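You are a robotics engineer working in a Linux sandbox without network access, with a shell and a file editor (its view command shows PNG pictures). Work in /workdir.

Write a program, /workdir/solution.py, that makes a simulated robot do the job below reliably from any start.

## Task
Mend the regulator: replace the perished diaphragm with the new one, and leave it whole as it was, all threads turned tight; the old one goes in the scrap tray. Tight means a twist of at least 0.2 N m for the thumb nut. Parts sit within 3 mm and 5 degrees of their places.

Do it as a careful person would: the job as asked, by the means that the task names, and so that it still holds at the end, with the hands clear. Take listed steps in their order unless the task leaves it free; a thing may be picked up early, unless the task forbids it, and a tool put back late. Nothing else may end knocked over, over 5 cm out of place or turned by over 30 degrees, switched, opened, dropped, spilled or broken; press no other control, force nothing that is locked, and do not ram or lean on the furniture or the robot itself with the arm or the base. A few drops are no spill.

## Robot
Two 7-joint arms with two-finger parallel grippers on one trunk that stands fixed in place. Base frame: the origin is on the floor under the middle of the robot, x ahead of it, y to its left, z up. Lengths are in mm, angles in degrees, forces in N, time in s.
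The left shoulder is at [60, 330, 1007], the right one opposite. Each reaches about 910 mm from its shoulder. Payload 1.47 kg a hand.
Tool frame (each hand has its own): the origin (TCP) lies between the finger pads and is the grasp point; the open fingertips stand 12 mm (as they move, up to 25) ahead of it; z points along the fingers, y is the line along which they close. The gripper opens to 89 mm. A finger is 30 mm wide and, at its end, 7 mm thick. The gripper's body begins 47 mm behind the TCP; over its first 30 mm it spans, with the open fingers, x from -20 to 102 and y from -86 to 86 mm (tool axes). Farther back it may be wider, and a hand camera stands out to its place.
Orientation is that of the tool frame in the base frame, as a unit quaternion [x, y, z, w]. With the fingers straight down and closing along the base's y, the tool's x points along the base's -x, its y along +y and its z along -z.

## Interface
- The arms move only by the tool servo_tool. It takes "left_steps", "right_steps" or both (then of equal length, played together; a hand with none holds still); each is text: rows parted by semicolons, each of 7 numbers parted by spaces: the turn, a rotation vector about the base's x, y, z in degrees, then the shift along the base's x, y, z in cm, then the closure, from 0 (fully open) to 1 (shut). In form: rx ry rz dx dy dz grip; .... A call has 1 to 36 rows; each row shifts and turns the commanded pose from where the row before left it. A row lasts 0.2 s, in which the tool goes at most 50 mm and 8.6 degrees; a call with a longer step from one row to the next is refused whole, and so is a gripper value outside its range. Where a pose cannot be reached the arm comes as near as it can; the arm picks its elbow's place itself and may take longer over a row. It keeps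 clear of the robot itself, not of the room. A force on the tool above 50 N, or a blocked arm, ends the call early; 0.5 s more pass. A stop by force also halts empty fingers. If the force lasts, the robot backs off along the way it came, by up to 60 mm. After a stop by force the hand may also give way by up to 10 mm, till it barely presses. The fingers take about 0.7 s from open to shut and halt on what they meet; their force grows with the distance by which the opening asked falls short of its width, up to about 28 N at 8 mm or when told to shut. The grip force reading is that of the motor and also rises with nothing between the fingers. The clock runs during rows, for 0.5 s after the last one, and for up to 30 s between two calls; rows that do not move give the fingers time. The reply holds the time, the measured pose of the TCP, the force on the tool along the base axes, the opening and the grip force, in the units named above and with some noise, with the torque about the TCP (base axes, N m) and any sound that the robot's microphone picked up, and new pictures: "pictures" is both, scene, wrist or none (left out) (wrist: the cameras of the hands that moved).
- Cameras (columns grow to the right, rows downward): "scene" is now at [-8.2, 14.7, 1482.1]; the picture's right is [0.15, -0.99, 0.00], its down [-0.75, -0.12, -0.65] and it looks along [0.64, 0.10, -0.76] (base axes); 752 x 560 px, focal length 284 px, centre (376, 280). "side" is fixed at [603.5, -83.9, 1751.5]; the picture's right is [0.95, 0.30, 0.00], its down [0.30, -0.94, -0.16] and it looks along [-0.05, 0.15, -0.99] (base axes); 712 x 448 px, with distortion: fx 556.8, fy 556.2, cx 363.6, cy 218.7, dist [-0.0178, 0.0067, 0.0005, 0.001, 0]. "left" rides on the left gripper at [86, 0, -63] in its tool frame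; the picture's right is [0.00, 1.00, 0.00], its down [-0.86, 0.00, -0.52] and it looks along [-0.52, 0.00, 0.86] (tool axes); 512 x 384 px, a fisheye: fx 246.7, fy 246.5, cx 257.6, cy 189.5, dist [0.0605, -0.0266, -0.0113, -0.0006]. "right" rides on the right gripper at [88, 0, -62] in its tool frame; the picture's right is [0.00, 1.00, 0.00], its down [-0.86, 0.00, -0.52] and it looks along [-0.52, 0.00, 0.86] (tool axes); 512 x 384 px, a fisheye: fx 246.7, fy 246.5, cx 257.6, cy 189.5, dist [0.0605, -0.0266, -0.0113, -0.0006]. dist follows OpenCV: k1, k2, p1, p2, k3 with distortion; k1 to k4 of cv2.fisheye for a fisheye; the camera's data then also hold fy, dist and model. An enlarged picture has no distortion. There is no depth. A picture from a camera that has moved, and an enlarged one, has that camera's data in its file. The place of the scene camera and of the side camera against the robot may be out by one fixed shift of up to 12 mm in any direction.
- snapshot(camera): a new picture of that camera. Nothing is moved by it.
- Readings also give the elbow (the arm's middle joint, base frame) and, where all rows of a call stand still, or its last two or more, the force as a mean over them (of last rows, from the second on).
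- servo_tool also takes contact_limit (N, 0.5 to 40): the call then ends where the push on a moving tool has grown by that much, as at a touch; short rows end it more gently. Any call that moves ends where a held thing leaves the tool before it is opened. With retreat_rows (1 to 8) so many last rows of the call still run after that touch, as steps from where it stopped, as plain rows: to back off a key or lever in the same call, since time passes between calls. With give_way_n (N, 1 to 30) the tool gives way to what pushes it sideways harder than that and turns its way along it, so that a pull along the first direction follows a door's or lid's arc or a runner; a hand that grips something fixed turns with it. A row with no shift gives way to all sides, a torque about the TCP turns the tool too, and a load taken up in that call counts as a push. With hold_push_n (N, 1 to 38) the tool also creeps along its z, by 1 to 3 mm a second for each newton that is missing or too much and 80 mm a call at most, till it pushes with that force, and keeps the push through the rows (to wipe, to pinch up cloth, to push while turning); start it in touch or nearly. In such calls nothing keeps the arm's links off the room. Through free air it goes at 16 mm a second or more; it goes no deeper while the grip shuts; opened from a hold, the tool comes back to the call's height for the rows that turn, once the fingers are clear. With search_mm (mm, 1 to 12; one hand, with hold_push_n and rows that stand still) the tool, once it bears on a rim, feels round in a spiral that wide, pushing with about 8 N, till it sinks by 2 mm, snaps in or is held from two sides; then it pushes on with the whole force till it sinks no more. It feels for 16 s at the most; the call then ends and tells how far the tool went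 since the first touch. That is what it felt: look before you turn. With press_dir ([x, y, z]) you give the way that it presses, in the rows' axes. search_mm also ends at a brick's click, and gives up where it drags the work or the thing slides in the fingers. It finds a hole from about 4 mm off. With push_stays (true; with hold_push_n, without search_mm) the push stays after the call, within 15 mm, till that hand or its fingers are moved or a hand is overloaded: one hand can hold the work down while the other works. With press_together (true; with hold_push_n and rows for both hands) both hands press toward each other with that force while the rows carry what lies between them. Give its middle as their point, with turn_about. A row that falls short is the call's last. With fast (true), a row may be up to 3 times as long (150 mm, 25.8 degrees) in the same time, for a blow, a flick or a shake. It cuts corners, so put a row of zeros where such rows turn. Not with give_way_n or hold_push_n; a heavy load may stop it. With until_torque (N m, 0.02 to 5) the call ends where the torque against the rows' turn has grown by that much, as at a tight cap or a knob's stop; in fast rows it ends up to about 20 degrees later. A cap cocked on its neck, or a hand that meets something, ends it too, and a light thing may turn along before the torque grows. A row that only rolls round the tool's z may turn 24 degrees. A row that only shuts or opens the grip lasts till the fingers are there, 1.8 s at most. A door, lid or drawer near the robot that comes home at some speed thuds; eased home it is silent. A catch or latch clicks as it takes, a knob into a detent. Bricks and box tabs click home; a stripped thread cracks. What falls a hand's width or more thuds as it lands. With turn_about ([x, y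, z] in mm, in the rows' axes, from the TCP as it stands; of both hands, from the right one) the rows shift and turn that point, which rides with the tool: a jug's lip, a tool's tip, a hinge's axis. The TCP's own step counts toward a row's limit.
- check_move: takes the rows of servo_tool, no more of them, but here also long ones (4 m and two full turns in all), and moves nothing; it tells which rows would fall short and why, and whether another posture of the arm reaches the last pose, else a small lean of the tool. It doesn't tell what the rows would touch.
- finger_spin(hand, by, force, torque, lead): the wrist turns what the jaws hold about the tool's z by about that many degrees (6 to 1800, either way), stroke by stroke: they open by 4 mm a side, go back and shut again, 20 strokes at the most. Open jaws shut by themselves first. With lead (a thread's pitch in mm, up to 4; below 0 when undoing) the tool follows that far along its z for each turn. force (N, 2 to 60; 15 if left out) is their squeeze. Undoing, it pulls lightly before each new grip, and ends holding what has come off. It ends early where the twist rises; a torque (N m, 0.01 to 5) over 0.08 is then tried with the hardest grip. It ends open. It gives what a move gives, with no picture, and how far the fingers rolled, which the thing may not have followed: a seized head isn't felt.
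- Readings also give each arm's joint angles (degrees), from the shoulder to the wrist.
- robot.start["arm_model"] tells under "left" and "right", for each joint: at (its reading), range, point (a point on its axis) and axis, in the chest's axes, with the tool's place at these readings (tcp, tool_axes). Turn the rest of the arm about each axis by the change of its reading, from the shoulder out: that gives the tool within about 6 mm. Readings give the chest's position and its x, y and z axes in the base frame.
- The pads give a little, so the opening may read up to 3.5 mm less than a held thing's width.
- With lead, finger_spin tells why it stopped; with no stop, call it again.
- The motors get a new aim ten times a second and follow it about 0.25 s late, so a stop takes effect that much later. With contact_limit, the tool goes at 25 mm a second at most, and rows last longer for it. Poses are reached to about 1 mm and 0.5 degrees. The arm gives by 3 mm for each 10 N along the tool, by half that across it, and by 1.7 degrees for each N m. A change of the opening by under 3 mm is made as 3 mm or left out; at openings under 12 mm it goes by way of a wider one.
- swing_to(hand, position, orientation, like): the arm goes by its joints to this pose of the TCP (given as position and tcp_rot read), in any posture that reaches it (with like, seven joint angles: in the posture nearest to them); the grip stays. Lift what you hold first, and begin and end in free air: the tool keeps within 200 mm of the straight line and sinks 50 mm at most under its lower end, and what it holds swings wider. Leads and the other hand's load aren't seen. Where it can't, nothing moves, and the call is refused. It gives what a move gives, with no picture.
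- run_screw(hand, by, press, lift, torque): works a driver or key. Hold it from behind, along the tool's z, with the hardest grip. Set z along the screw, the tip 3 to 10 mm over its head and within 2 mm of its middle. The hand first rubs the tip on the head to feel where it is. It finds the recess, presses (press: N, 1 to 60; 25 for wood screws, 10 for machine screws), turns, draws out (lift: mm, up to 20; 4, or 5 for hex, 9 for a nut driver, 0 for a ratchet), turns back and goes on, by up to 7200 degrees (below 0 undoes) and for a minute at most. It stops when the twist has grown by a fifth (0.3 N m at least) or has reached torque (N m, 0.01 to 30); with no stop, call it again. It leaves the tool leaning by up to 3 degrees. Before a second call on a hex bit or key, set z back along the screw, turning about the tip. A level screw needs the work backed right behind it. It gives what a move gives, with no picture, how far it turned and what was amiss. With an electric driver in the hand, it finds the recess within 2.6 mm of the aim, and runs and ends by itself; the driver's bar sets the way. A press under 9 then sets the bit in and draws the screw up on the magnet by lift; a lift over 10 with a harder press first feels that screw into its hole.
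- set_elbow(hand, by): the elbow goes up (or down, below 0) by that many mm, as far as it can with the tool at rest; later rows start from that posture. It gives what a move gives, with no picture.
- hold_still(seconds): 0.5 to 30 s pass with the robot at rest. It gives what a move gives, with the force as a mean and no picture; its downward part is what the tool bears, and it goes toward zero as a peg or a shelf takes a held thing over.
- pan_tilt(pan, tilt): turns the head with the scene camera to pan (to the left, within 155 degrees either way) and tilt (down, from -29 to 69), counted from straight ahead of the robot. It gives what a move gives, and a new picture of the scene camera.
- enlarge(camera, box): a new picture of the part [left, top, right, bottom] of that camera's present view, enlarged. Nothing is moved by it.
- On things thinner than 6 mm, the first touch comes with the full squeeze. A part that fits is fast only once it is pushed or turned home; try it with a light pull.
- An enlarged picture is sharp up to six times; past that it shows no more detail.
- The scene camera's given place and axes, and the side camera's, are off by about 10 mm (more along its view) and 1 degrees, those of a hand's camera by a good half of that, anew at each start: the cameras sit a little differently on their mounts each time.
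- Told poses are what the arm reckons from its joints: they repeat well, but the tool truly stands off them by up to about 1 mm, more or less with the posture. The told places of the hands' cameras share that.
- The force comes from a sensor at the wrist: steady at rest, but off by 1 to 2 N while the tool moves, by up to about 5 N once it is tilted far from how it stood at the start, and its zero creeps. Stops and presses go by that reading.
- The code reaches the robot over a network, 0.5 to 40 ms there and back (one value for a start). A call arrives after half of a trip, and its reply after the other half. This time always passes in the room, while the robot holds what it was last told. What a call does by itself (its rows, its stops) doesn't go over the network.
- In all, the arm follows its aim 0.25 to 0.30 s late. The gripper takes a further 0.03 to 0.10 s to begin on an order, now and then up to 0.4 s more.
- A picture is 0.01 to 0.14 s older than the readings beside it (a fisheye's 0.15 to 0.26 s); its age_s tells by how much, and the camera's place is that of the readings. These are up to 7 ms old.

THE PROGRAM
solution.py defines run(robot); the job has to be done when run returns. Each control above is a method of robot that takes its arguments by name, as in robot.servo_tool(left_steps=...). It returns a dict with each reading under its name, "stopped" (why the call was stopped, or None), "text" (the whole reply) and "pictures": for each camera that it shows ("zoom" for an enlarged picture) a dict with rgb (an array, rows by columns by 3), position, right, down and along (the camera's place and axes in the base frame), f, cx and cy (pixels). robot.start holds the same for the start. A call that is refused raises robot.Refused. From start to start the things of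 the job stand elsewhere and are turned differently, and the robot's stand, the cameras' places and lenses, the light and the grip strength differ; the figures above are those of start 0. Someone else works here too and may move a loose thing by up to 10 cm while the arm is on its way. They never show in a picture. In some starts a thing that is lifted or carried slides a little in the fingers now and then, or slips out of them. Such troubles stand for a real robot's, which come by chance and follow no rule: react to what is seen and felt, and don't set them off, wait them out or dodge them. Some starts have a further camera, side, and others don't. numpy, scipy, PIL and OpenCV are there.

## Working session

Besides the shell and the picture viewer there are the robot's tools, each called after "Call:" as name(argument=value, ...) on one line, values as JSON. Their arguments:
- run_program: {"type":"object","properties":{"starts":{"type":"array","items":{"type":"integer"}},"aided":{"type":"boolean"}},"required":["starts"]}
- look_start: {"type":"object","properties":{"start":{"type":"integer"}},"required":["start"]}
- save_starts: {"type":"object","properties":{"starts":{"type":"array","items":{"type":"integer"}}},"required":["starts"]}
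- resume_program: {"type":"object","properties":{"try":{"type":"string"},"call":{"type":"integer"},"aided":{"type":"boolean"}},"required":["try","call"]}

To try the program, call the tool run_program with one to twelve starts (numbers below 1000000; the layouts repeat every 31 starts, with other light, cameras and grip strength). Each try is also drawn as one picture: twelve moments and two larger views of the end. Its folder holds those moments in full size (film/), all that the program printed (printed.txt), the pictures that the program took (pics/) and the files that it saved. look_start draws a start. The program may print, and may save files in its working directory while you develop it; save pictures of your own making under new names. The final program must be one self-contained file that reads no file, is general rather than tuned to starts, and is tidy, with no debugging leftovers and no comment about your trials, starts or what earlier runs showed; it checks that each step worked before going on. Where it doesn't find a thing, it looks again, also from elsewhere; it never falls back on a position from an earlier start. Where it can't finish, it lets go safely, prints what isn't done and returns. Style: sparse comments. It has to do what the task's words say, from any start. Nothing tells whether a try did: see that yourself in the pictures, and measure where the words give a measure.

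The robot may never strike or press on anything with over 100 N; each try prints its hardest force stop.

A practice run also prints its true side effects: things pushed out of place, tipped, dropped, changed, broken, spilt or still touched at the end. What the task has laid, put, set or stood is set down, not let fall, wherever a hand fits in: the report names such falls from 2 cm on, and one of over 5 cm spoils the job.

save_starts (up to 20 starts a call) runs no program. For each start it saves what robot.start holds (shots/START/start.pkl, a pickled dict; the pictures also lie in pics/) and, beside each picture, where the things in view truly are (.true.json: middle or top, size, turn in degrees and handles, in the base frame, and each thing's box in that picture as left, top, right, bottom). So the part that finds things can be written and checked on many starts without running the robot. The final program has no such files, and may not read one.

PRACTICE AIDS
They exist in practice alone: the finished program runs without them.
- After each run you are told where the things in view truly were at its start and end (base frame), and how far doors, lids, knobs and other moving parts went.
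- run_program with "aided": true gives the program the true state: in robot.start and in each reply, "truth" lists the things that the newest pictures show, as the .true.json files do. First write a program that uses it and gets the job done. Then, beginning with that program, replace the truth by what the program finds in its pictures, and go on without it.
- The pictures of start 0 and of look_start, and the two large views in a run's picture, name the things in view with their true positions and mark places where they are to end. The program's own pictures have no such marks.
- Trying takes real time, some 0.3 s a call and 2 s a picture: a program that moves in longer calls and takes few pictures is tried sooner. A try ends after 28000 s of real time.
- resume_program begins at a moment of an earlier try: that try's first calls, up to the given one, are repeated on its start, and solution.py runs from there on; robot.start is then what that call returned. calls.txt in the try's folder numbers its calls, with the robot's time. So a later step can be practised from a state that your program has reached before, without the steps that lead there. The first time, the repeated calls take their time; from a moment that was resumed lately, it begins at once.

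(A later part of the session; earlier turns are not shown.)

```bash
cd /workdir && cat src/e_job.py
```

```text
NOMINAL_BENCH = 740.
SEAT_DEPTH = 5.
STUD_TOP = 17.8
PITCH = 1.
TRAY_FLOOR = 4.
FINAL_TORQUE = 0.33
TRIES = 6


class Part:
    """width is what the fingers grip; hold is the height of the TCP over its foot then."""

    def __init__(self, name, shape, tints, radius, height, waist, width=0., hold=0., is_round=True):
        self.name, self.shape, self.tints = name, shape, tints
        self.radius, self.height, self.waist = radius, height, waist
        self.width, self.hold, self.is_round = width, hold, is_round
        self.at = None
        self.astray = False
        self.homes = {}

    def middle(self, at=None):
        return apply(self.at if at is None else at, UP * self.waist)


class Job:
    def __init__(self, robot):
        self.robot = robot
        self.arms = [Arm(robot, 'left'), Arm(robot, 'right')]
        self.busy = list(self.arms)
        self.nuts = [Part('thumb nut', NUT, {'brass': 1}, 13, 16, 14, 26, 28) for _ in range(2)]
        self.cover = Part('cover', COVER, {'blue': 1}, 57, 28, 10, 34, 35.5, is_round=False)
        self.old = Part('old diaphragm', DIAPHRAGM, {'dun': 1, 'grey': 0.7}, 25.5, 22, 5, 12, 34)
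        self.new = Part('new diaphragm', DIAPHRAGM, {'red': 1}, 25.5, 22, 5, 12, 34)
        self.tray = Part('scrap tray', None, {'grey': 1, 'dun': 1}, 65, 28, 18)
        self.things = [*self.nuts, self.cover, self.old, self.new, self.tray]
        self.seat = flat((600, 0, NOMINAL_BENCH + REGULATOR_HEIGHT))
        self.scene_error = np.zeros(3)

    @property
    def bench(self):
        return self.seat[2, 3] - REGULATOR_HEIGHT

    @property
    def clear(self):
        """The TCP's height at which a held part passes over the regulator."""
        return self.seat[2, 3] + 73

    def on_bench(self, point):
        return np.array([point[0], point[1], self.bench])

    def home(self, part, arm):
        if arm in part.homes:
            return part.homes[arm]
        if part in self.nuts:
            return arm.seat @ pose((STUD_X * (1 - 2 * self.nuts.index(part)), 0, FLANGE))
        return arm.seat @ pose(UP * (0 if part is self.cover else -SEAT_DEPTH))

    # Arms

    def stow(self, keep=None):
        for arm in self.busy:
            if arm is not keep:
                arm.raise_elbow()
                rest = hand_pose((400, 290 if arm.sign > 0 else -380, 1030), 45 * arm.sign)
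                arm.travel(rest, self.clear + 20)
        self.busy = [keep] if keep else []

    def arm_for(self, *points):
        """The arm that reaches all points best, or None."""
        arm = min(self.arms, key=lambda arm: arm.stretch(*points) - 15 * (arm in self.busy and arm.stretch(*points) < REACH - 20))
        return arm if arm.stretch(*points) < REACH else None

    def nearest_arm(self, point):
        return min(self.arms, key=lambda arm: arm.stretch(point))

    def overlook(self, arm, point, height, yaw=None, opening=None):
        """Brings the hand camera nearly over the point."""
        self.stow(keep=arm)
        yaw = 75 * arm.sign if yaw is None else yaw
        tcp = arm.within_reach(np.array([*point[:2], height]) + 45 * heading(yaw))
        arm.travel(hand_pose(tcp, yaw), self.clear, opening)

    # Finding things

    def survey(self, pan=0):
        self.stow()
        whole = View(self.robot.pan_tilt(pan=pan, tilt=48)['pictures']['scene'])
        corners = [(x, y, self.bench) for x in (470, 850) for y in (-560, 560)]
        pixels = np.clip(whole.pixels(corners), 0, whole.rgb.shape[1::-1])
        frame = [int(v) for v in (*pixels.min(0), *pixels.max(0))]
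        view = View(self.robot.enlarge(camera='scene', box=frame)['pictures']['zoom'])
        view.told = shifted(view.told, -self.scene_error)
        return view

    def candidates(self, view, part, centre, half):
        """Sightings that an arm could get at and that are not another known thing."""
        others = [place_of(other.at) for other in self.things
                  if other is not part and other.at is not None and other.tints == part.tints and not other.astray]
        return [at for at in sightings(view, part, centre, half)
                if self.nearest_arm(place_of(at)).stretch(place_of(at)) < REACH + 60
                and all(apart(place_of(at), other) > 1.6 * part.radius for other in others)]

    def search(self, part, level):
        """Yields rough poses of the part, looking from the head and then from the hands."""
        centre = np.array([600, 0, level])
        yield from self.candidates(self.survey(), part, centre, 520)
        for y in (0, -200, 200, -380):
            point = np.array([self.seat[0, 3], self.seat[1, 3] + y, level])
            arm = self.nearest_arm(point)
            self.overlook(arm, point, self.clear + 70, opening=FULL_WIDTH)
            yield from self.candidates(arm.look(), part, point, 220)

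    def see_regulator(self, arm, guess):
        """The whole regulator in one picture of the hand camera, which may be uncalibrated."""
        view = arm.look(place_of(guess), 240)
        for rough in sightings(view, self.cover, place_of(guess), 40)[:1]:
            rough = flat(place_of(rough), yaw_of(guess) + wrap(yaw_of(rough) - yaw_of(guess), 180))
            at, support = locate(view, WHOLE, rough, (5, 5, 8, 0, 0, 3), 12, range(-16, 17, 8), range(-12, 13, 4))
            DEV.log('  regulator', arm.side, DEV.show(at), round(support, 2))  #D
            if support > 0.5:
                return view, at
        return view, None

    def calibrate(self, arm, guess):
        """Finds the regulator and the camera's true mount together, from several sides."""
        views, poses = [], []
        for yaw, height in ((85, 55), (45, 25), (10, 30), (125, 25), (90, 0), (65, 45), (105, 40)):
            if len(views) < 5:
                self.overlook(arm, place_of(guess), self.clear + height, yaw * arm.sign, 70)
                view, at = self.see_regulator(arm, guess)
                if at is not None:
                    views.append(view)
                    poses.append(at)
                    guess = flat((*place_of(at)[:2], guess[2, 3]), yaw_of(at))
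                elif not views:
                    break
        if len(views) < 3:
            return False
        equations = np.vstack([np.c_[view.told[:3, :3], -np.eye(3)] for view in views] + [0.05 * np.eye(3, 6)])
        solved = np.linalg.lstsq(equations, np.r_[-np.ravel([place_of(at) for at in poses]), 0, 0, 0], rcond=None)[0]
        seat, mount = flat(solved[3:], np.median([yaw_of(at) for at in poses])), pose(solved[:3])
        height = self.feel_seat(arm, seat) if all(a.seat is None for a in self.arms) else self.seat[2, 3]
        rise = UP * (height - seat[2, 3])
        for view in views:
            view.mount = mount @ pose(view.told[:3, :3].T @ rise)
        seat, support = fit(WHOLE, shifted(seat, rise), views, (5, 5, 0, 0, 0, 2), (2.5, 1.2, 0.7, 0.7),
                            mount_freedom=(5, 5, 5, 0.7, 0.7, 0.7))
        DEV.log('calibrated', arm.side, DEV.show(seat), round(support, 2), len(views), place_of(views[0].mount).round(1))  #D
        if support > 0.5:
            arm.seat, arm.mount = seat, views[0].mount
        return support > 0.5

    def feel_seat(self, arm, seat):
        """Touches the top of the cover, since pictures from above leave its height open."""
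        top = place_of(seat) + UP * (self.cover.height + tip_ahead(0))
        top = arm.within_reach(top, max(REACH - 10, arm.stretch(top) - 10))
        arm.travel(hand_pose(top + UP * 25, arm.yaw_along(yaw_of(seat))), self.clear, 0.)
        if not arm.feel(shifted(arm.aim, UP * -50)):
            raise Trouble('the cover was not felt where it was seen')
        height = arm.at[2, 3] - self.cover.height - tip_ahead(0)
        arm.move(shifted(arm.aim, UP * 20))
        return height

    def get_bearings(self):
        for rough in self.search(self.cover, self.seat[2, 3]):
            first = self.nearest_arm(place_of(rough))
            if self.calibrate(first, rough):
                break
        else:
            raise Trouble('the regulator was not found')
        self.seat = first.seat
        second = self.arms[1 - self.arms.index(first)]
        if not self.calibrate(second, self.seat):
            raise Trouble(f'the {second.side} hand camera could not be calibrated')
        for part in (*self.nuts, self.cover, self.old):
            part.at = self.home(part, first)
        for rough in sightings(self.survey(), self.cover, place_of(self.seat), 40)[:1]:
            self.scene_error = place_of(rough) - place_of(self.seat)

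    # Keeping the hand clear of things

    def obstacles(self, but):
        """Upright cylinders (x, y, top, radius)."""
        regulator = [(x, 0, 20 - REGULATOR_HEIGHT, 50) for x in range(-70, 71, 20)]
        regulator += [(x, 0, 0, 16) for x in (-90, -65, 65, 90)] + [(0, 0, 0, 33)]
        regulator += [(x, 0, STUD_TOP, 4) for x in (-STUD_X, STUD_X)]
        found = [(*apply(self.seat, c[:3]), c[3]) for c in regulator]
        for part in self.things:
            if part is not but and part.at is not None:
                spread = (0,) if part.is_round else (-25, 0, 25)
                found += [(*apply(part.at, (x, 0, part.height)), part.radius - max(spread)) for x in spread]
        return np.array(found)

    def room(self, tool, part):
        """The gap between the hand, opened round the part, and the nearest other thing."""
        points = apply(tool, hand_points(part.width + 12))
        cylinders = self.obstacles(but=part)
        beside = np.linalg.norm(points[:, None, :2] - cylinders[:, :2], axis=2) - cylinders[:, 3]
        return np.maximum(beside, points[:, 2:] - cylinders[:, 2]).min()

    def grasp(self, arm, part, at, view=None):
        """The tool pose that holds the part at that pose with the most room."""
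        middle = arm.yaw_along(yaw_of(at if not part.is_round else self.seat))
        if part in self.nuts and self.stud_under(at) is not None:
            return hand_pose(apply(at, UP * part.hold), middle)
        span = range(-75, 46, 15) if part.is_round else range(-45, 46, 15)
        yaws = [middle + arm.sign * k for k in span if 10 <= arm.sign * middle + k <= 150]
        lean = pose(turn=leaning(at))

        def merit(tool):
            under = apply(tool, hand_points(part.width + 12)) * [1, 1, 0] + UP * self.bench
            cards = view.tinted(under[None], grey=1).mean() if view else 0
            return min(self.room(tool, part), 12) - 0.05 * abs(hand_yaw(tool) - middle) - 20 * cards

        return max((shifted(lean @ hand_pose(UP * part.hold, yaw), place_of(at)) for yaw in yaws), key=merit)

    def stud_under(self, at):
        for x in (STUD_X, -STUD_X):
            stud = apply(self.seat, (x, 0, FLANGE))
            if apart(stud, place_of(at)) < 4 and abs(at[2, 3] - stud[2]) < 12:
                return stud
        return None

    def free_spot(self, part, arms):
        """A bare place on the bench, near the part, that these arms reach."""
        view = self.survey()
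        cell = 5.
        points = grid(self.on_bench(place_of(self.seat)), 400, cell)
        bare = disc_mean(view.tinted(points, bench=1), 0, 2) > 0.5
        gap = cv2.distanceTransform(bare.astype(np.uint8), cv2.DIST_L2, 5) * cell
        if not part.is_round:
            ends = [np.roll(gap, np.round(k * heading(yaw_of(self.seat))[:2] / cell).astype(int), (0, 1)) for k in (-25, 25)]
            gap = np.minimum(gap, np.minimum(*ends)) - 10
        cost = np.linalg.norm(points - self.on_bench(place_of(part.at)), axis=2) - 3 * np.minimum(gap, 75)
        usable = gap > 38
        for arm in arms:
            usable &= np.linalg.norm((points - arm.shoulder)[..., :2], axis=2) < REACH - 25
        for point in points[usable][np.argsort(cost[usable])][:600:3]:
            spot = flat(point, yaw_of(self.seat))
            if all(self.room(self.grasp(arm, part, spot), part) > 10 for arm in arms):
                return spot
        raise Trouble(f'there is no free place for the {part.name}')

    # Taking and leaving parts

    def recognise(self, view, part, guess):
        """The part's pose near the guess in a hand's picture, or None."""
        yaws = (0,) if part.is_round else range(-8, 9, 4)
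        at, support = locate(view, part.shape, guess, (4, 4, 2, 0, 0, 0 if part.is_round else 3), yaws=yaws)
        DEV.log('  see', part.name, DEV.show(at), round(support, 2), round(colour_share(view, part, at), 2))  #D
        return at if support > 0.55 and colour_share(view, part, at) > 0.5 else None

    def find(self, part):
        """Looks for the part where it was last, then round about, then everywhere."""
        def places():
            if part.at is not None:
                yield part.at
            yield from self.search(part, self.bench)

        for place in places():
            arm = self.arm_for(place_of(place)) or self.nearest_arm(place_of(place))
            self.overlook(arm, place_of(place), self.clear, opening=60)
            at = self.recognise(arm.look(part.middle(place), 2 * part.radius + 50), part, place)
            if at is None:
                centre = self.on_bench(place_of(place))
                for rough in self.candidates(arm.look(), part, centre, 130):
                    self.overlook(arm, place_of(rough), self.clear, opening=60)
                    at = self.recognise(arm.look(part.middle(rough), 2 * part.radius + 50), part, rough)
                    if at is not None:
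                        break
            if at is not None:
                part.at, part.astray = at, False
                return
        raise Trouble(f'the {part.name} was not found')

    def pick(self, arm, part):
        self.stow(keep=arm)
        opening = part.width + 12
        tool = self.grasp(arm, part, part.at)
        arm.travel(shifted(tool, UP * (part.height + 14)), self.clear, opening)
        at = self.recognise(arm.look(part.middle(), 2 * part.radius + 40), part, part.at)
        if at is None:
            part.astray = True
            raise Trouble(f'the {part.name} is no longer where it was')
        tool = shifted(tool, (place_of(at) - place_of(part.at)) * [1, 1, 0])
        part.at = flat((*place_of(at)[:2], part.at[2, 3]), yaw_of(at))
        arm.move(shifted(tool, UP * (part.height + 4)))
        if arm.feel(tool, 4, 5) and arm.at[2, 3] > tool[2, 3] + 2.5:
            part.astray = True
            raise Trouble(f'the fingers met something on the way to the {part.name}')
        if apart(place_of(part.at), place_of(self.home(part, arm))) < 4 and not part.homes:
            arm.in_hand = inverse(arm.at) @ part.at
            self.see_in_hand(arm, part)
            part.homes[arm] = flat(place_of(arm.at @ arm.in_hand), yaw_of(arm.at @ arm.in_hand))
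            DEV.log('home', part.name, DEV.show(part.homes[arm]))  #D
        arm.jaws(0.)
        if not part.width - 4 < arm.width < part.width + 2.5:
            part.astray = True
            raise Trouble(f'the {part.name} is not between the fingers')
        if part in self.nuts and self.stud_under(part.at) is not None:
            self.unscrew(arm, part, tool)
        arm.held, arm.in_hand = part, inverse(arm.at) @ flat(place_of(arm.at) - UP * part.hold, yaw_of(part.at))
        arm.move(shifted(arm.aim, UP * 22), step=5)

    def see_in_hand(self, arm, part):
        """Measures how the part sits between the fingers."""
        guess = arm.at @ arm.in_hand
        view = arm.look(part.middle(guess), 2 * part.radius + 30)
        yaws = (0,) if part.is_round else range(-12, 13, 4)
        freedom = (3, 1, 1.5, 0.5, 2, 0 if part.is_round else 4)
        at, support = locate(view, part.shape, guess, freedom, 8, (-6, 0, 6), yaws, arm.at[:3, :3])
        DEV.log('  in hand', part.name, DEV.rel(arm, at), round(support, 2))  #D
        if support < 0.45:
            raise Trouble(f'the {part.name} sits askew in the fingers')
        arm.in_hand = inverse(arm.at) @ at

    def release(self, arm, part):
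        part.at = arm.at @ arm.in_hand
        arm.jaws(part.width + 12)
        arm.move(shifted(arm.aim, UP * (part.height + 14)), step=10)

    def set_down(self, arm, part, spot):
        tool = self.grasp(arm, part, spot)
        if not part.is_round:
            tool = spot @ inverse(arm.in_hand)
        arm.travel(shifted(tool, UP * 35), self.clear)
        arm.move(shifted(tool, UP * 18))
        touched = arm.feel(shifted(tool, UP * -8))
        DEV.log('set down', part.name, DEV.show(tool), touched, round(arm.at[2, 3] - tool[2, 3], 1))  #D
        if not touched or arm.at[2, 3] > tool[2, 3] + 14:
            raise Trouble(f'the {part.name} did not come to rest at the height expected')
        self.release(arm, part)
        part.at = flat((*place_of(part.at)[:2], spot[2, 3]), yaw_of(part.at))

    def park(self, part, *next_arms):
        if part.astray:
            self.find(part)
        arm = self.arm_for(place_of(part.at))
        if arm is None:
            raise Trouble(f'the {part.name} is out of reach')
        self.spare = self.free_spot(part, {arm, *next_arms})
        self.pick(arm, part)
        self.set_down(arm, part, self.spare)

    def fetch(self, part, goal):
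        """Returns an arm that holds the part and reaches the goal, by way of the bench if need be."""
        if part.astray or part.at is None or part.at[2, 3] < self.bench + 10:
            self.find(part)
        arm = self.arm_for(place_of(part.at), goal)
        for known in part.homes:
            if known.stretch(place_of(part.at), goal) < REACH:
                arm = known
        if arm is None:
            arm = self.nearest_arm(goal)
            self.park(part, arm)
            self.find(part)
        self.pick(arm, part)
        return arm

    def lower_into_place(self, arm, part, rim, depth):
        """Lowers the held part onto its home, past a rim that high, till it is at most depth over it."""
        home = self.home(part, arm)
        if part.is_round:
            home = flat(place_of(home), yaw_of(flat((0, 0, 0), arm.yaw_along(yaw_of(self.seat))) @ hand_pose((0, 0, 0), 0) @ arm.in_hand))
        else:
            home = flat(place_of(home), yaw_of(home) + 180 * (abs(hand_yaw(home @ inverse(arm.in_hand)) - 85 * arm.sign) > 90))
        arm.travel(shifted(home @ inverse(arm.in_hand), UP * (rim + 14)), self.clear)
        for _ in range(3):
            self.see_in_hand(arm, part)
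            tool = home @ inverse(arm.in_hand)
            if tilt_of(tool @ pose(turn=(0, 180, 0))) < 2.5:
                tool = hand_pose((0, 0, 0), hand_yaw(tool))
                tool = shifted(tool, place_of(home) - apply(tool, place_of(arm.in_hand)))
            arm.move(shifted(tool, UP * (rim + 8)))
            arm.move(shifted(tool, UP * (rim + 3)))
            arm.feel(shifted(tool, UP * -4), 4)
            DEV.log('lower', part.name, (place_of(arm.at) - place_of(tool)).round(1))  #D
            if arm.at[2, 3] - tool[2, 3] > depth:
                arm.follow([(arm.aim, 0.)] * 3, hold_push_n=6, search_mm=3)
                DEV.log('searched', part.name, (place_of(arm.at) - place_of(tool)).round(1))  #D
            if arm.at[2, 3] - tool[2, 3] < depth:
                return tool
            arm.move(shifted(tool, UP * (rim + 14)), step=5)
        raise Trouble(f'the {part.name} did not go into its place')

    # Threads

    def unscrew(self, arm, nut, tool):
        """Turns the nut with a light pull till it comes away."""
        for count in range(45):
            level = shifted(tool, UP * min(count * PITCH / 4, 7))
            if not arm.stroke(turned(level, UP * -45), shifted(turned(level, UP * 45), UP * 4), nut.width + 7, 22.6):
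                nut.astray = True
                raise Trouble(f'turning the nut was stopped: {arm.stopped}')
            if arm.at[2, 3] - level[2, 3] > 2.7 and not arm.feel(shifted(arm.aim, UP * 4), 4):
                DEV.log('free after', count + 1, DEV.show(arm.at), arm.width)  #D
                return
        raise Trouble('the nut does not come off')

    def screw_on(self, nut):
        arm = self.fetch(nut, place_of(self.home(nut, self.arms[0])))
        tool = self.lower_into_place(arm, nut, STUD_TOP - FLANGE, 8)
        axis = place_of(self.home(nut, arm))
        start = arm.at[2, 3] - tool[2, 3]
        pressed = shifted(tool, UP * (start - 2.5))
        arm.follow(arm.line([pressed, turned(pressed, UP * 45, axis), turned(pressed, UP * -45, axis)], 2, 15))
        arm.held, nut.at = None, self.home(nut, arm)
        tool = hand_pose(axis + UP * nut.hold, arm.yaw_along(yaw_of(self.seat)))
        for count in range(1, 45):
            level = shifted(tool, UP * max(6 - count * PITCH / 4, 0))
            end = shifted(turned(level, UP * -45), UP * (-3 if count < 4 else -0.5))
            if not arm.stroke(turned(level, UP * 45), end, nut.width + 7, 15, until_torque=0.15):
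                break
        DEV.log('run down after', count, DEV.show(arm.at), arm.torque, arm.stopped)  #D
        self.tighten(arm, nut, tool)

    def tighten(self, arm, nut, tool):
        for torque in (FINAL_TORQUE, FINAL_TORQUE, 0.27):
            if not arm.stroke(turned(tool, UP * 25), turned(tool, UP * -35), nut.width + 7, 3, until_torque=torque):
                break
        DEV.log('tight', torque, DEV.show(arm.at), arm.torque, arm.stopped)  #D
        arm.jaws(nut.width + 7)
        arm.move(tool)
        arm.move(shifted(tool, UP * 35), step=10)
        self.recognise(arm.look(nut.middle(), 70), nut, nut.at)

    # Steps

    def scrap(self):
        if self.tray.at is None:
            self.tray.at = next(self.search(self.tray, self.bench), None)
        arm = self.fetch(self.old, place_of(self.tray.at))
        self.overlook(arm, place_of(self.tray.at), self.clear + 20)
        view = arm.look()
        view.blockers.add(DIAPHRAGM, arm.at @ arm.in_hand)
        self.tray.at = self.candidates(view, self.tray, place_of(self.tray.at), 120)[0]
        DEV.log('tray', DEV.show(self.tray.at))  #D
        self.set_down(arm, self.old, shifted(self.tray.at, UP * TRAY_FLOOR))
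        self.recognise(arm.look(self.old.middle(), 120), self.old, self.old.at)

    def fit_part(self, part, rim):
        arm = self.fetch(part, place_of(self.seat))
        self.lower_into_place(arm, part, rim, 2.5)
        self.release(arm, part)
        self.recognise(arm.look(part.middle(), 2 * part.radius + 40), part, self.home(part, arm))

    def let_go(self):
        """Leaves both hands empty and above the work."""
        for arm in self.busy:
            if arm.held:
                arm.move(shifted(arm.aim, UP * max(self.clear - arm.aim[2, 3], 0)), step=10)
                self.set_down(arm, arm.held, self.spare)
            elif arm.aim[2, 3] < self.clear:
                arm.jaws(max(arm.width + 8 * (arm.opening < 5), 20))
                arm.move(shifted(arm.aim, UP * (self.clear - arm.aim[2, 3])), step=10)

    def do(self):
        steps = [('finding the regulator', self.get_bearings),
                 ('taking off the first nut', lambda: self.park(self.nuts[0])),
                 ('taking off the second nut', lambda: self.park(self.nuts[1])),
                 ('taking off the cover', lambda: self.park(self.cover)),
                 ('scrapping the old diaphragm', self.scrap),
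                 ('fitting the new diaphragm', lambda: self.fit_part(self.new, SEAT_DEPTH)),
                 ('fitting the cover', lambda: self.fit_part(self.cover, STUD_TOP)),
                 ('fitting the first nut', lambda: self.screw_on(self.nuts[0])),
                 ('fitting the second nut', lambda: self.screw_on(self.nuts[1]))]
        for index, (name, step) in enumerate(steps):
            DEV.log('==', name)  #D
            for _ in range(2):
                try:
                    step()
                    break
                except Trouble as trouble:
                    print(f'While {name}: {trouble}.')
                    DEV.trouble(self)  #D
                    self.let_go()
            else:
                print('Not done:', ', '.join(name for name, _ in steps[index:]))
                break
        self.stow()
        DEV.end()  #D


def run(robot):
    Job(robot).do()
```

```bash
cd /workdir && cat dev/devlog.py dev/off.py dev/mont.py dev/o7.py; ls runs; ls shots 2>/dev/null
```

```text
class Dev:
    t = 0; elbow = 0; truth = []; seen = set(); lines = []
    def read(self, arm, r):
        self.t = r['time']; self.elbow = max(self.elbow, r['left_elbow'][1]); self.r = r
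        keys = ('time', 'left_', 'right_', 'chest', 'head', 'right joints', 'left joints', 'hardest', 'stops so far')
        x = ' | '.join(l for l in r['text'].split('\n') if not l.startswith(keys))
        if x and self.t > 0: self.log('    reply:', x[:260])
        for k in ('leant', 'thud', 'crack'):
            if k in x and k not in self.seen: self.seen.add(k); print('NOTE t=%.0f' % self.t, x[:150])
    def log(self, *a):
        with open('log.txt', 'a') as f: print('%5.0f' % self.t, *a, file=f)
    def show(self, m):
        up = m[2, 2] > 0
        return '%s y%.1f t%.1f' % (place_of(m).round(1), yaw_of(m) if up else hand_yaw(m), tilt_of(m) if up else 180 - tilt_of(m))
    def rel(self, arm, at):
        g = inverse(arm.at) @ at
        return '%s tilt %s yaw %.1f' % (place_of(g).round(2), np.degrees(g[:2, 2]).round(1), wrap(yaw_of(at) - hand_yaw(arm.at), 180))
    def trouble(self, job):
        import sys
        self.log('TROUBLE', sys.exc_info()[1])
    def end(self):
        self.log('end; max left elbow y', self.elbow)
DEV = Dev()
import sys, json, glob, time
sys.path.insert(0,'/workdir/dev')
import cam
for f in sorted(glob.glob('/workdir/src/[abc]_*.py')): exec(open(f).read())
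def V(run,name,mount=None):
    p=sorted(glob.glob('/workdir/runs/%s*/pics/%s*.png'%(run,name)),key=len)[0][:-4]
    return View(cam.load(p),mount)
def draw(view,shape,at,zoom=2,col=(0,0,255),im=None):
    if im is None: im=cv2.resize(view.rgb[:,:,::-1],None,fx=zoom,fy=zoom,interpolation=cv2.INTER_CUBIC)
    _,px,n=view.edges(shape,at)
    for u in px: cv2.circle(im,tuple(np.round(((u+.5)*zoom-.5)*16).astype(int)),20,col,-1,cv2.LINE_AA,4)
    return im
def show(m): return 'at %s yaw %.2f tilt %s'%(place_of(m).round(2),yaw_of(m),np.degrees(m[:2,2]).round(2))
def showm(m): return '%s %s'%(place_of(m).round(2),turn_between(np.eye(4),m).round(2))
np.set_printoptions(suppress=True,linewidth=200)
import pickle
def TR(s):
    T={}
    for f in glob.glob(f'/workdir/shots/{s}/pics/*.true.json'):
        for t in json.load(open(f))['things']: T[t['name']]=np.array(t.get('centre',t.get('top')))
    return T
def ZS(run): return [View(cam.load(p[:-4])) for p in sorted(glob.glob(f'/workdir/runs/{run}/pics/*_zoom.png'))]
S13=(0,1,2,3,4,5,6,8,9,10,13,15)
import sys, cv2, numpy as np, glob, os
def mont(files, out='v.png', cols=4, size=384):
    ims=[]
    for f in files:
        im=cv2.imread(f) if isinstance(f,str) else f
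        s=size/max(im.shape[:2]); im=cv2.resize(im,None,fx=s,fy=s,interpolation=cv2.INTER_AREA)
        t=np.zeros((size,size,3),np.uint8); t[:im.shape[0],:im.shape[1]]=im[:size,:size]
        if isinstance(f,str): cv2.putText(t,os.path.basename(f)[:-4],(3,14),0,.5,(0,0,255),1)
        ims.append(t)
    while len(ims)%cols: ims.append(np.zeros_like(ims[0]))
    cv2.imwrite(out,np.vstack([np.hstack(ims[i:i+cols]) for i in range(0,len(ims),cols)]))
if __name__=='__main__':
    run=sorted(glob.glob('runs/%s*'%sys.argv[1]),key=len)[0]; cols=int(sys.argv[2]); size=int(sys.argv[3])
    fs=[]
    for n in sys.argv[4:]: fs+=sorted(glob.glob('%s/pics/%s*.png'%(run,n)))
    mont(fs,cols=cols,size=size)
exec(open('/workdir/dev/off.py').read())
from mont import mont
m0=np.load('dev/mount0.npy')
def tint(v,P):
    c=sample(v.rgb,v.pixels(np.array(P,float))[None]).astype(float)[0]+8
    return np.round(np.median(np.log(c[:,[0,2]]/c[:,[1]]),0),2)
def ring(c,r,z): return [[c[0]+r*np.cos(a),c[1]+r*np.sin(a),z] for a in np.arange(0,6.28,.2)]
v=V('008','216',m0); C=(654.6,-21)
print('bench',tint(v,ring((600,-20),5,740)),'old',tint(v,ring(C,16,798)),'body',tint(v,ring(C,29.5,800)),'wood',tint(v,ring((688,20),5,760)),'stem',tint(v,ring(C,3,817)))
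v=V('009','299',m0); print('bench',tint(v,ring((595,-10),5,740)),'red',tint(v,ring(C,16,798)))
v=V('008','004',m0); print('bench',tint(v,ring((580,-10),5,740)),'blue',tint(v,ring(C,10,828)),tint(v,ring(C,25,808)),'brass',tint(v,ring((654.6,23),8,824)),tint(v,ring((654.6,-65),8,824)))
v=V('008','028',m0); print('brass',tint(v,ring((654.6,-65),8,824)))
def dims(build,d,cases,free,iters=2):
    d=np.array(d,float)
    ats=[a for v,a in cases]
    def cost(d):
        sh=build(*d); tot=0;n=0
        for (v,_),at in zip(cases,ats):
            p,px,nn=v.edges(sh,at); sc=v.pixels_per_mm(place_of(at)); o,c=v.nearest_edges(px,nn,1.*sc)
            w=np.clip((c-.5)/2.5,0,1); tot+=(w*np.exp(-.5*(o/sc/.25)**2)).sum(); n+=len(p)
        return tot/n
    for it in range(iters):
        ats=[fit(build(*d),a,[v],free)[0] for (v,_),a in zip(cases,ats)]
        for k in range(len(d)):
            ds=np.arange(-1.5,1.51,.1); cs=[cost(d+e*np.eye(len(d))[k]) for e in ds]; d[k]+=ds[np.argmax(cs)]
        print(d.round(2),round(cost(d),3))
    for (v,_),a in zip(cases,ats):
        a,s=fit(build(*d),a,[v],free); print('  ',show(a),round(s,2)); ims.append(draw(v,build(*d),a))
ims=[]
dia=lambda r,z,r2,z2,r3,z3,r4: Shape().ring(r,z).ring(r2,z2).cylinder(25.5,0,2).ring(r3,z3).cylinder(10,0,4).ring(r4,22).cylinder(6,0,22)
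dims(dia,[25.5,4,21,4,10,5,6],[(V('009','265',m0),flat((607.6,-197.5,740))),(V('009','273',m0),flat((607.6,-197.5,740))),(V('009','299',m0),flat((654.6,-21,795))),(V('008','216',m0),flat((654.6,-21,795)))],(3,3,0,0,0,0),3)
dims(lambda a,b,c,z:Shape().ring(a,0).ring(b,0).ring(c,z,x=44).ring(c,z,x=-44),[31.7,27,2.2,17.5],[(V('009','261',m0),flat((654.6,-21,800),-90)),(V('009','299',m0),flat((654.6,-21,800),-90)),(V('008','216',m0),flat((654.6,-21,800),-90))],(3,3,0,0,0,2))
dims(lambda r,x:Shape().outline(OCTAGON,0,8).prism(OCTAGON,0,8).ring(r,8,x=x).ring(r,8,x=-x).ring(17,24).cylinder(17,8,24).ring(14,28).cylinder(14,24,28),[4,44],[(V('009','303',m0),flat((550.6,89,740),-90)),(V('008','212',m0),flat((550.6,89,740),-90))],(3,3,0,0,0,2))
mont(ims,cols=3,size=600)
001_start0
003_start0
004_start0
005_start0
006_start0
007_start0
008_start0
009_start0
010_start0
011_start0
012_start0
012_start1
012_start2
012_start3
012_start4
012_start5
013_start0
013_start1
013_start10
013_start13
013_start15
013_start2
013_start3
013_start4
013_start5
013_start6
013_start8
013_start9
014_start0
014_start1
014_start2
014_start6
015_start13
015_start2
0
1
10
11
12
13
14
15
2
3
4
5
6
7
8
9
```

```bash
cd /workdir && grep -v 'reply: stopped' runs/014_start0/log.txt | cut -c1-200 | head -120; ls runs/014_start0 runs/014_start0/pics | head -80
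```

```text
    0 == finding the regulator
    1     reply: left hand out of reach, approached as far as the arm can: row 1
    4     reply: right hand out of reach, approached as far as the arm can: row 1
   11   regulator right [658.5 -19.3 788.6] y90.1 t0.0 0.75
   14   regulator right [654.2 -16.4 787.5] y90.1 t0.0 0.78
   17   regulator right [651.7 -17.8 787.3] y90.1 t0.0 0.77
   22   regulator right [658.9 -19.7 786.6] y90.1 t0.0 0.78
   25   regulator right [657.3 -17.6 787.1] y90.2 t0.0 0.8
   31 calibrated right [654.7 -20.9 799.7] y90.6 t0.0 0.66 5 [-3.2  9.  -8.9]
   37   regulator left [650.5 -30.9 809.8] y89.7 t0.0 0.82
   41   regulator left [645.4 -26.2 809.3] y89.8 t0.0 0.79
   44   regulator left [643.9 -20.6 809.2] y89.8 t0.0 0.65
   49   regulator left [657.5 -30.9 808.6] y89.7 t0.0 0.82
   52   regulator left [651.6 -30.9 808.7] y89.8 t0.0 0.77
   52 calibrated left [654.2 -21.3 799.7] y90.4 t0.0 0.74 5 [-2.9  3.6 13. ]
   56 == taking off the first nut
   61   see thumb nut [654.   23.5 805.9] y90.6 t0.0 1.0 1.0
   64   in hand thumb nut [ 0.33  0.59 29.19] tilt [-0.3  0. ] yaw -0.1 1.0
   64 home thumb nut [653.9  23.3 806.9] y90.6 t0.0
  170 free after 25 [653.4  23.9 851.7] y135.4 t0.1 24.8
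  179 set down thumb nut [549.7  -0.9 767.7] y45.6 t0.0 True 2.7
  182 == taking off the second nut
  190   see thumb nut [655.1 -66.8 805.5] y90.6 t0.0 1.0 1.0
  192   in hand thumb nut [ 1.07  0.   29.36] tilt [-0.5 -0.1] yaw 0.2 1.0
  192 home thumb nut [655.3 -65.7 806.4] y90.6 t0.0
  297 free after 25 [655.  -66.8 850.5] y-44.4 t0.2 24.8
  306 set down thumb nut [ 714.7 -190.9  767.7] y-89.4 t0.0 True 0.8
  308 == taking off the cover
  316   see cover [655.5 -20.7 801.4] y90.7 t0.0 0.82 1.0
  320   in hand cover [-0.43 -1.19 35.82] tilt [ 0.4 -0.1] yaw 0.2 0.76
  320 home cover [654.8 -21.2 798.7] y90.7 t0.0
  330 set down cover [554.7 -95.9 775.2] y-89.7 t0.2 True 0.1
  333 == scrapping the old diaphragm
  340   see old diaphragm [653.9 -21.6 794.8] y90.6 t0.0 0.91 0.95
  344   in hand old diaphragm [-0.26  0.13 33.29] tilt [0.2 0. ] yaw 0.2 0.8
  344 home old diaphragm [654.  -21.6 794.9] y90.6 t0.0
  350 tray [655.7 250.6 739.7] y176.2 t0.0
  357 set down old diaphragm [655.7 250.6 777.7] y90.6 t0.0 True -0.5
  359   see old diaphragm [654.8 250.5 743.5] y90.8 t0.0 0.87 0.96
  359 == fitting the new diaphragm
  366   see new diaphragm [ 608.  -198.2  739.8] y65.9 t0.0 0.9 1.0
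  368   see new diaphragm [ 608.5 -198.1  739.6] y65.9 t0.0 0.9 0.88
  378   in hand new diaphragm [ 0.19  0.79 35.13] tilt [-1.8 -0. ] yaw -24.6 0.56
  382 lower new diaphragm [-0.   0.7 -1.2]
  385   see new diaphragm [654.5 -20.3 794.6] y90.6 t0.0 0.92 0.88
  385 == fitting the cover
  388   see cover [555.8 -94.7 739.9] y90.1 t0.0 0.91 1.0
  391   see cover [556.1 -94.6 740. ] y90.1 t0.0 0.82 1.0
  401   in hand cover [ 2.000e-02 -2.500e-01  3.585e+01] tilt [0.3 0.1] yaw -45.6 0.86
  406 lower cover [ 0.3 -0.5  0.8]
  409   see cover [654.7 -21.6 799.6] y91.0 t0.0 0.71 1.0
  409 == fitting the first nut
  411   see thumb nut [ 5.487e+02 -1.000e-01  7.403e+02] y0.5 t0.0 0.81 1.0
  418   see thumb nut [548.4   0.  739.1] y0.5 t0.0 0.91 1.0
  427   in hand thumb nut [ 0.2   1.43 28.41] tilt [-0.3  0.2] yaw -45.1 1.0
  431 lower thumb nut [-0.3 -0.8  6.9]
  545 run down after 24 [654.5  24.  835. ] y112.8 t0.0 -0.12 stopped in row 10 (left hand): the torque grew by the amount asked; the commanded pose is now the measured one
  549 tight 0.33 [654.7  24.1 834.6] y103.3 t0.2 -0.06 stopped in row 9 (left hand): the torque grew by the amount asked; the commanded pose is now the measured one
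  553   see thumb nut [654.1  23.7 806. ] y90.6 t0.0 1.0 1.0
  553 == fitting the second nut
  559   see thumb nut [ 715.5 -188.2  740.5] y45.6 t0.0 0.8 1.0
  561   see thumb nut [ 715.3 -191.2  737.9] y45.6 t0.0 1.0 1.0
  570   in hand thumb nut [-0.12  0.21 28.93] tilt [-0.9  0.1] yaw -44.9 1.0
  574 lower thumb nut [-0.6  0.1  6.6]
  689 run down after 24 [655.8 -66.  834.5] y-65.9 t0.3 -0.1 stopped in row 10 (right hand): the torque grew by the amount asked; the commanded pose is now the measured one
  693 tight 0.33 [654.9 -65.9 834.7] y-76.4 t0.2 -0.1 stopped in row 9 (right hand): the torque grew by the amount asked; the commanded pose is now the measured one
  697   see thumb nut [655.1 -66.4 805.4] y90.6 t0.0 1.0 1.0
  701 end; max left elbow y 429.9
runs/014_start0:
calls.txt
film
film.png
log.txt
pics
printed.txt
solution.py

runs/014_start0/pics:
000_left.json
000_left.png
000_right.json
000_right.png
000_scene.json
000_scene.png
000_side.json
000_side.png
006_scene.json
006_scene.png
007_zoom.json
007_zoom.png
009_zoom.json
009_zoom.png
012_zoom.json
012_zoom.png
014_zoom.json
014_zoom.png
017_zoom.json
017_zoom.png
019_zoom.json
019_zoom.png
027_zoom.json
027_zoom.png
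030_zoom.json
030_zoom.png
032_zoom.json
032_zoom.png
035_zoom.json
035_zoom.png
037_zoom.json
037_zoom.png
040_scene.json
040_scene.png
041_zoom.json
041_zoom.png
042_scene.json
042_scene.png
043_zoom.json
043_zoom.png
045_zoom.json
045_zoom.png
049_zoom.json
049_zoom.png
098_scene.json
098_scene.png
099_zoom.json
099_zoom.png
101_zoom.json
101_zoom.png
104_zoom.json
104_zoom.png
149_scene.json
149_scene.png
150_zoom.json
150_zoom.png
152_zoom.json
152_zoom.png
155_zoom.json
155_zoom.png
165_scene.json
165_scene.png
166_zoom.json
166_zoom.png
168_zoom.json
168_zoom.png
171_zoom.json
171_zoom.png
175_left.json
175_left.png
```

View /workdir/start0/pics/000_scene.png

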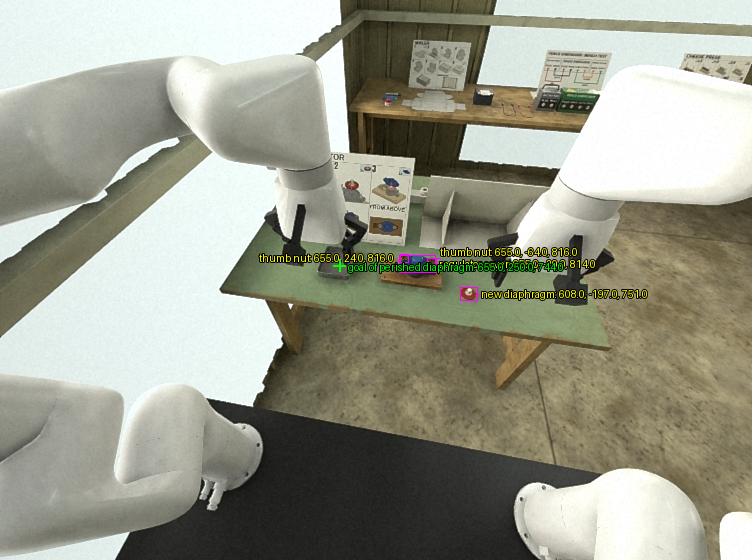

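```bash
cd /workdir && ls runs/014_start6/pics; grep -v 'reply: stopped' runs/014_start6/log.txt | cut -c1-200 | head -80; cat shots/0/pics/*scene*.true.json | head -c 2500
```

```text
000_left.json
000_left.png
000_right.json
000_right.png
000_scene.json
000_scene.png
000_side.json
000_side.png
006_scene.json
006_scene.png
007_zoom.json
007_zoom.png
009_zoom.json
009_zoom.png
012_zoom.json
012_zoom.png
014_zoom.json
014_zoom.png
017_zoom.json
017_zoom.png
019_zoom.json
019_zoom.png
028_zoom.json
028_zoom.png
030_zoom.json
030_zoom.png
033_zoom.json
033_zoom.png
036_zoom.json
036_zoom.png
038_zoom.json
038_zoom.png
041_scene.json
041_scene.png
042_zoom.json
042_zoom.png
043_scene.json
043_scene.png
044_zoom.json
044_zoom.png
046_zoom.json
046_zoom.png
050_zoom.json
050_zoom.png
095_zoom.json
095_zoom.png
096_left.json
096_left.png
098_zoom.json
098_zoom.png
100_scene.json
100_scene.png
101_zoom.json
101_zoom.png
103_zoom.json
103_zoom.png
115_scene.json
115_scene.png
116_zoom.json
116_zoom.png
118_zoom.json
118_zoom.png
121_zoom.json
121_zoom.png
165_scene.json
165_scene.png
166_zoom.json
166_zoom.png
168_zoom.json
168_zoom.png
171_zoom.json
171_zoom.png
181_scene.json
181_scene.png
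182_zoom.json
182_zoom.png
184_zoom.json
184_zoom.png
187_zoom.json
187_zoom.png
191_left.json
191_left.png
198_zoom.json
198_zoom.png
200_scene.json
200_scene.png
201_zoom.json
201_zoom.png
203_zoom.json
203_zoom.png
205_zoom.json
205_zoom.png
211_zoom.json
211_zoom.png
    0 == finding the regulator
    1     reply: left hand out of reach, approached as far as the arm can: row 1
    4     reply: right hand out of reach, approached as far as the arm can: row 1
   10   regulator left [654.4  20.8 808.5] y89.7 t0.0 0.77
   14   regulator left [649.6  24.3 807.1] y90.1 t0.0 0.77
   17   regulator left [647.8  28.6 807.1] y90.1 t0.0 0.75
   22   regulator left [659.2  22.3 807.1] y89.8 t0.0 0.8
   25   regulator left [655.   21.3 806.8] y89.9 t0.0 0.72
   32 calibrated left [655.7  28.9 800.1] y89.4 t0.0 0.72 5 [0.1 1.4 9.6]
   38   regulator right [658.3  30.5 806.8] y90.1 t0.0 0.74
   42   regulator right [657.7  32.  806.5] y90.0 t0.0 0.76
   44   regulator right [656.2  32.4 806.4] y90.0 t0.0 0.68
   50   regulator right [657.4  28.5 806.3] y90.1 t0.0 0.77
   53   regulator right [657.2  29.5 806. ] y90.0 t0.0 0.72
   53 calibrated right [655.5  30.1 800.1] y90.4 t0.0 0.65 5 [-0.5 -3.8  5.3]
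   57 == taking off the first nut
   62   see thumb nut [656.1  74.8 805.8] y89.4 t0.0 1.0 1.0
   65   in hand thumb nut [ 0.04  0.55 29.62] tilt [-0.3  0.1] yaw -0.1 1.0
   65 home thumb nut [655.8  73.9 806.7] y89.4 t0.0
  173 free after 25 [656.2  74.6 852.2] y134.4 t0.2 24.8
  176 TROUBLE the thumb nut slipped out of the fingers
  178   see thumb nut [592.3 165.6 846.2] y53.2 t0.1 0.09 0.0
  180   see thumb nut [717.1 189.5 743.2] y-160.1 t0.0 0.81 1.0
  188   see thumb nut [717.2 192.6 739.2] y-160.1 t0.0 1.0 1.0
  200 set down thumb nut [670.7 198.9 768.1] y104.4 t0.0 True 3.2
  202 == taking off the second nut
  210   see thumb nut [656.  -14.  806.5] y89.4 t0.0 0.99 1.0
  213   in hand thumb nut [-0.09 -0.11 29.11] tilt [-0.4 -0. ] yaw 0.1 1.0
  213 home thumb nut [655.9 -13.9 807.2] y89.4 t0.0
  325 free after 25 [655.9 -14.3 851.9] y134.2 t0.1 24.8
  334 set down thumb nut [ 555.7 -101.1  768.1] y89.4 t0.0 True 1.6
  336 == taking off the cover
  344   see cover [657.6  29.2 801.6] y89.3 t0.0 0.83 1.0
  347   in hand cover [-1.13  0.92 35.57] tilt [0.5 0.4] yaw 0.2 0.79
  347 home cover [656.6  30.2 799.6] y89.4 t0.0
  358 set down cover [555.7 133.9 775.6] y89.3 t0.2 True -0.2
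  361 == scrapping the old diaphragm
  368   see old diaphragm [656.   29.3 794.8] y89.4 t0.0 0.89 0.96
  371   in hand old diaphragm [-0.11 -0.16 34.5 ] tilt [0.5 0.1] yaw 0.1 0.86
  371 home old diaphragm [656.2  29.3 794.7] y89.4 t0.0
  378 tray [655.5 299.9 740.1] y176.2 t0.0
  384 set down old diaphragm [655.5 299.9 778.1] y89.4 t0.0 True 0.3
  387   see old diaphragm [656.9 299.5 743.6] y89.6 t0.0 0.87 0.96
  387 == fitting the new diaphragm
  394   see new diaphragm [533.3  19.9 740.7] y89.5 t0.0 0.92 1.0
  396   see new diaphragm [533.3  20.3 739.8] y89.5 t0.0 0.87 0.86
  405   in hand new diaphragm [ 1.23 -1.11 34.48] tilt [0.3 0. ] yaw 0.4 0.33
  405 TROUBLE the new diaphragm sits askew in the fingers
{"time_s": 0.0, "things": [{"name": "new diaphragm", "centre": [608.0, -197.0, 751.0], "size": [51.0, 51.0, 22.0], "yaw": -146.0, "tilt": 0, "foot_top_z": [740.0, 762.0], "box": [460, 287, 477, 300]}, {"name": "regulator cover", "centre": [655.0, -20.0, 814.0], "size": [114.0, 64.0, 28.0], "yaw": -90.0, "tilt": 0, "foot_top_z": [800.0, 828.0], "box": [399, 255, 435, 272]}, {"name": "thumb nut", "centre": [655.0, 24.0, 816.0], "size": [26.0, 25.0, 16.0], "yaw": -90.0, "tilt": 0, "foot_top_z": [808.0, 824.0], "box": [400, 254, 408, 262]}, {"name": "thumb nut", "centre": [655.0, -64.0, 816.0], "size": [26.0, 25.0, 16.0], "yaw": -90.0, "tilt": 0, "foot_top_z": [808.0, 824.0], "box": [427, 258, 436, 265]}, {"name": "scrap", "top": [655.0, 250.0, 744.0], "size": [104.0, 124.0], "yaw": -90.0}]}
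```

```bash
cd /workdir && python3 dev/mont.py 014_start6 3 520 211_zoom 205_zoom 191_left 187_zoom 096_left 098_zoom
```

```text
(no output)
```

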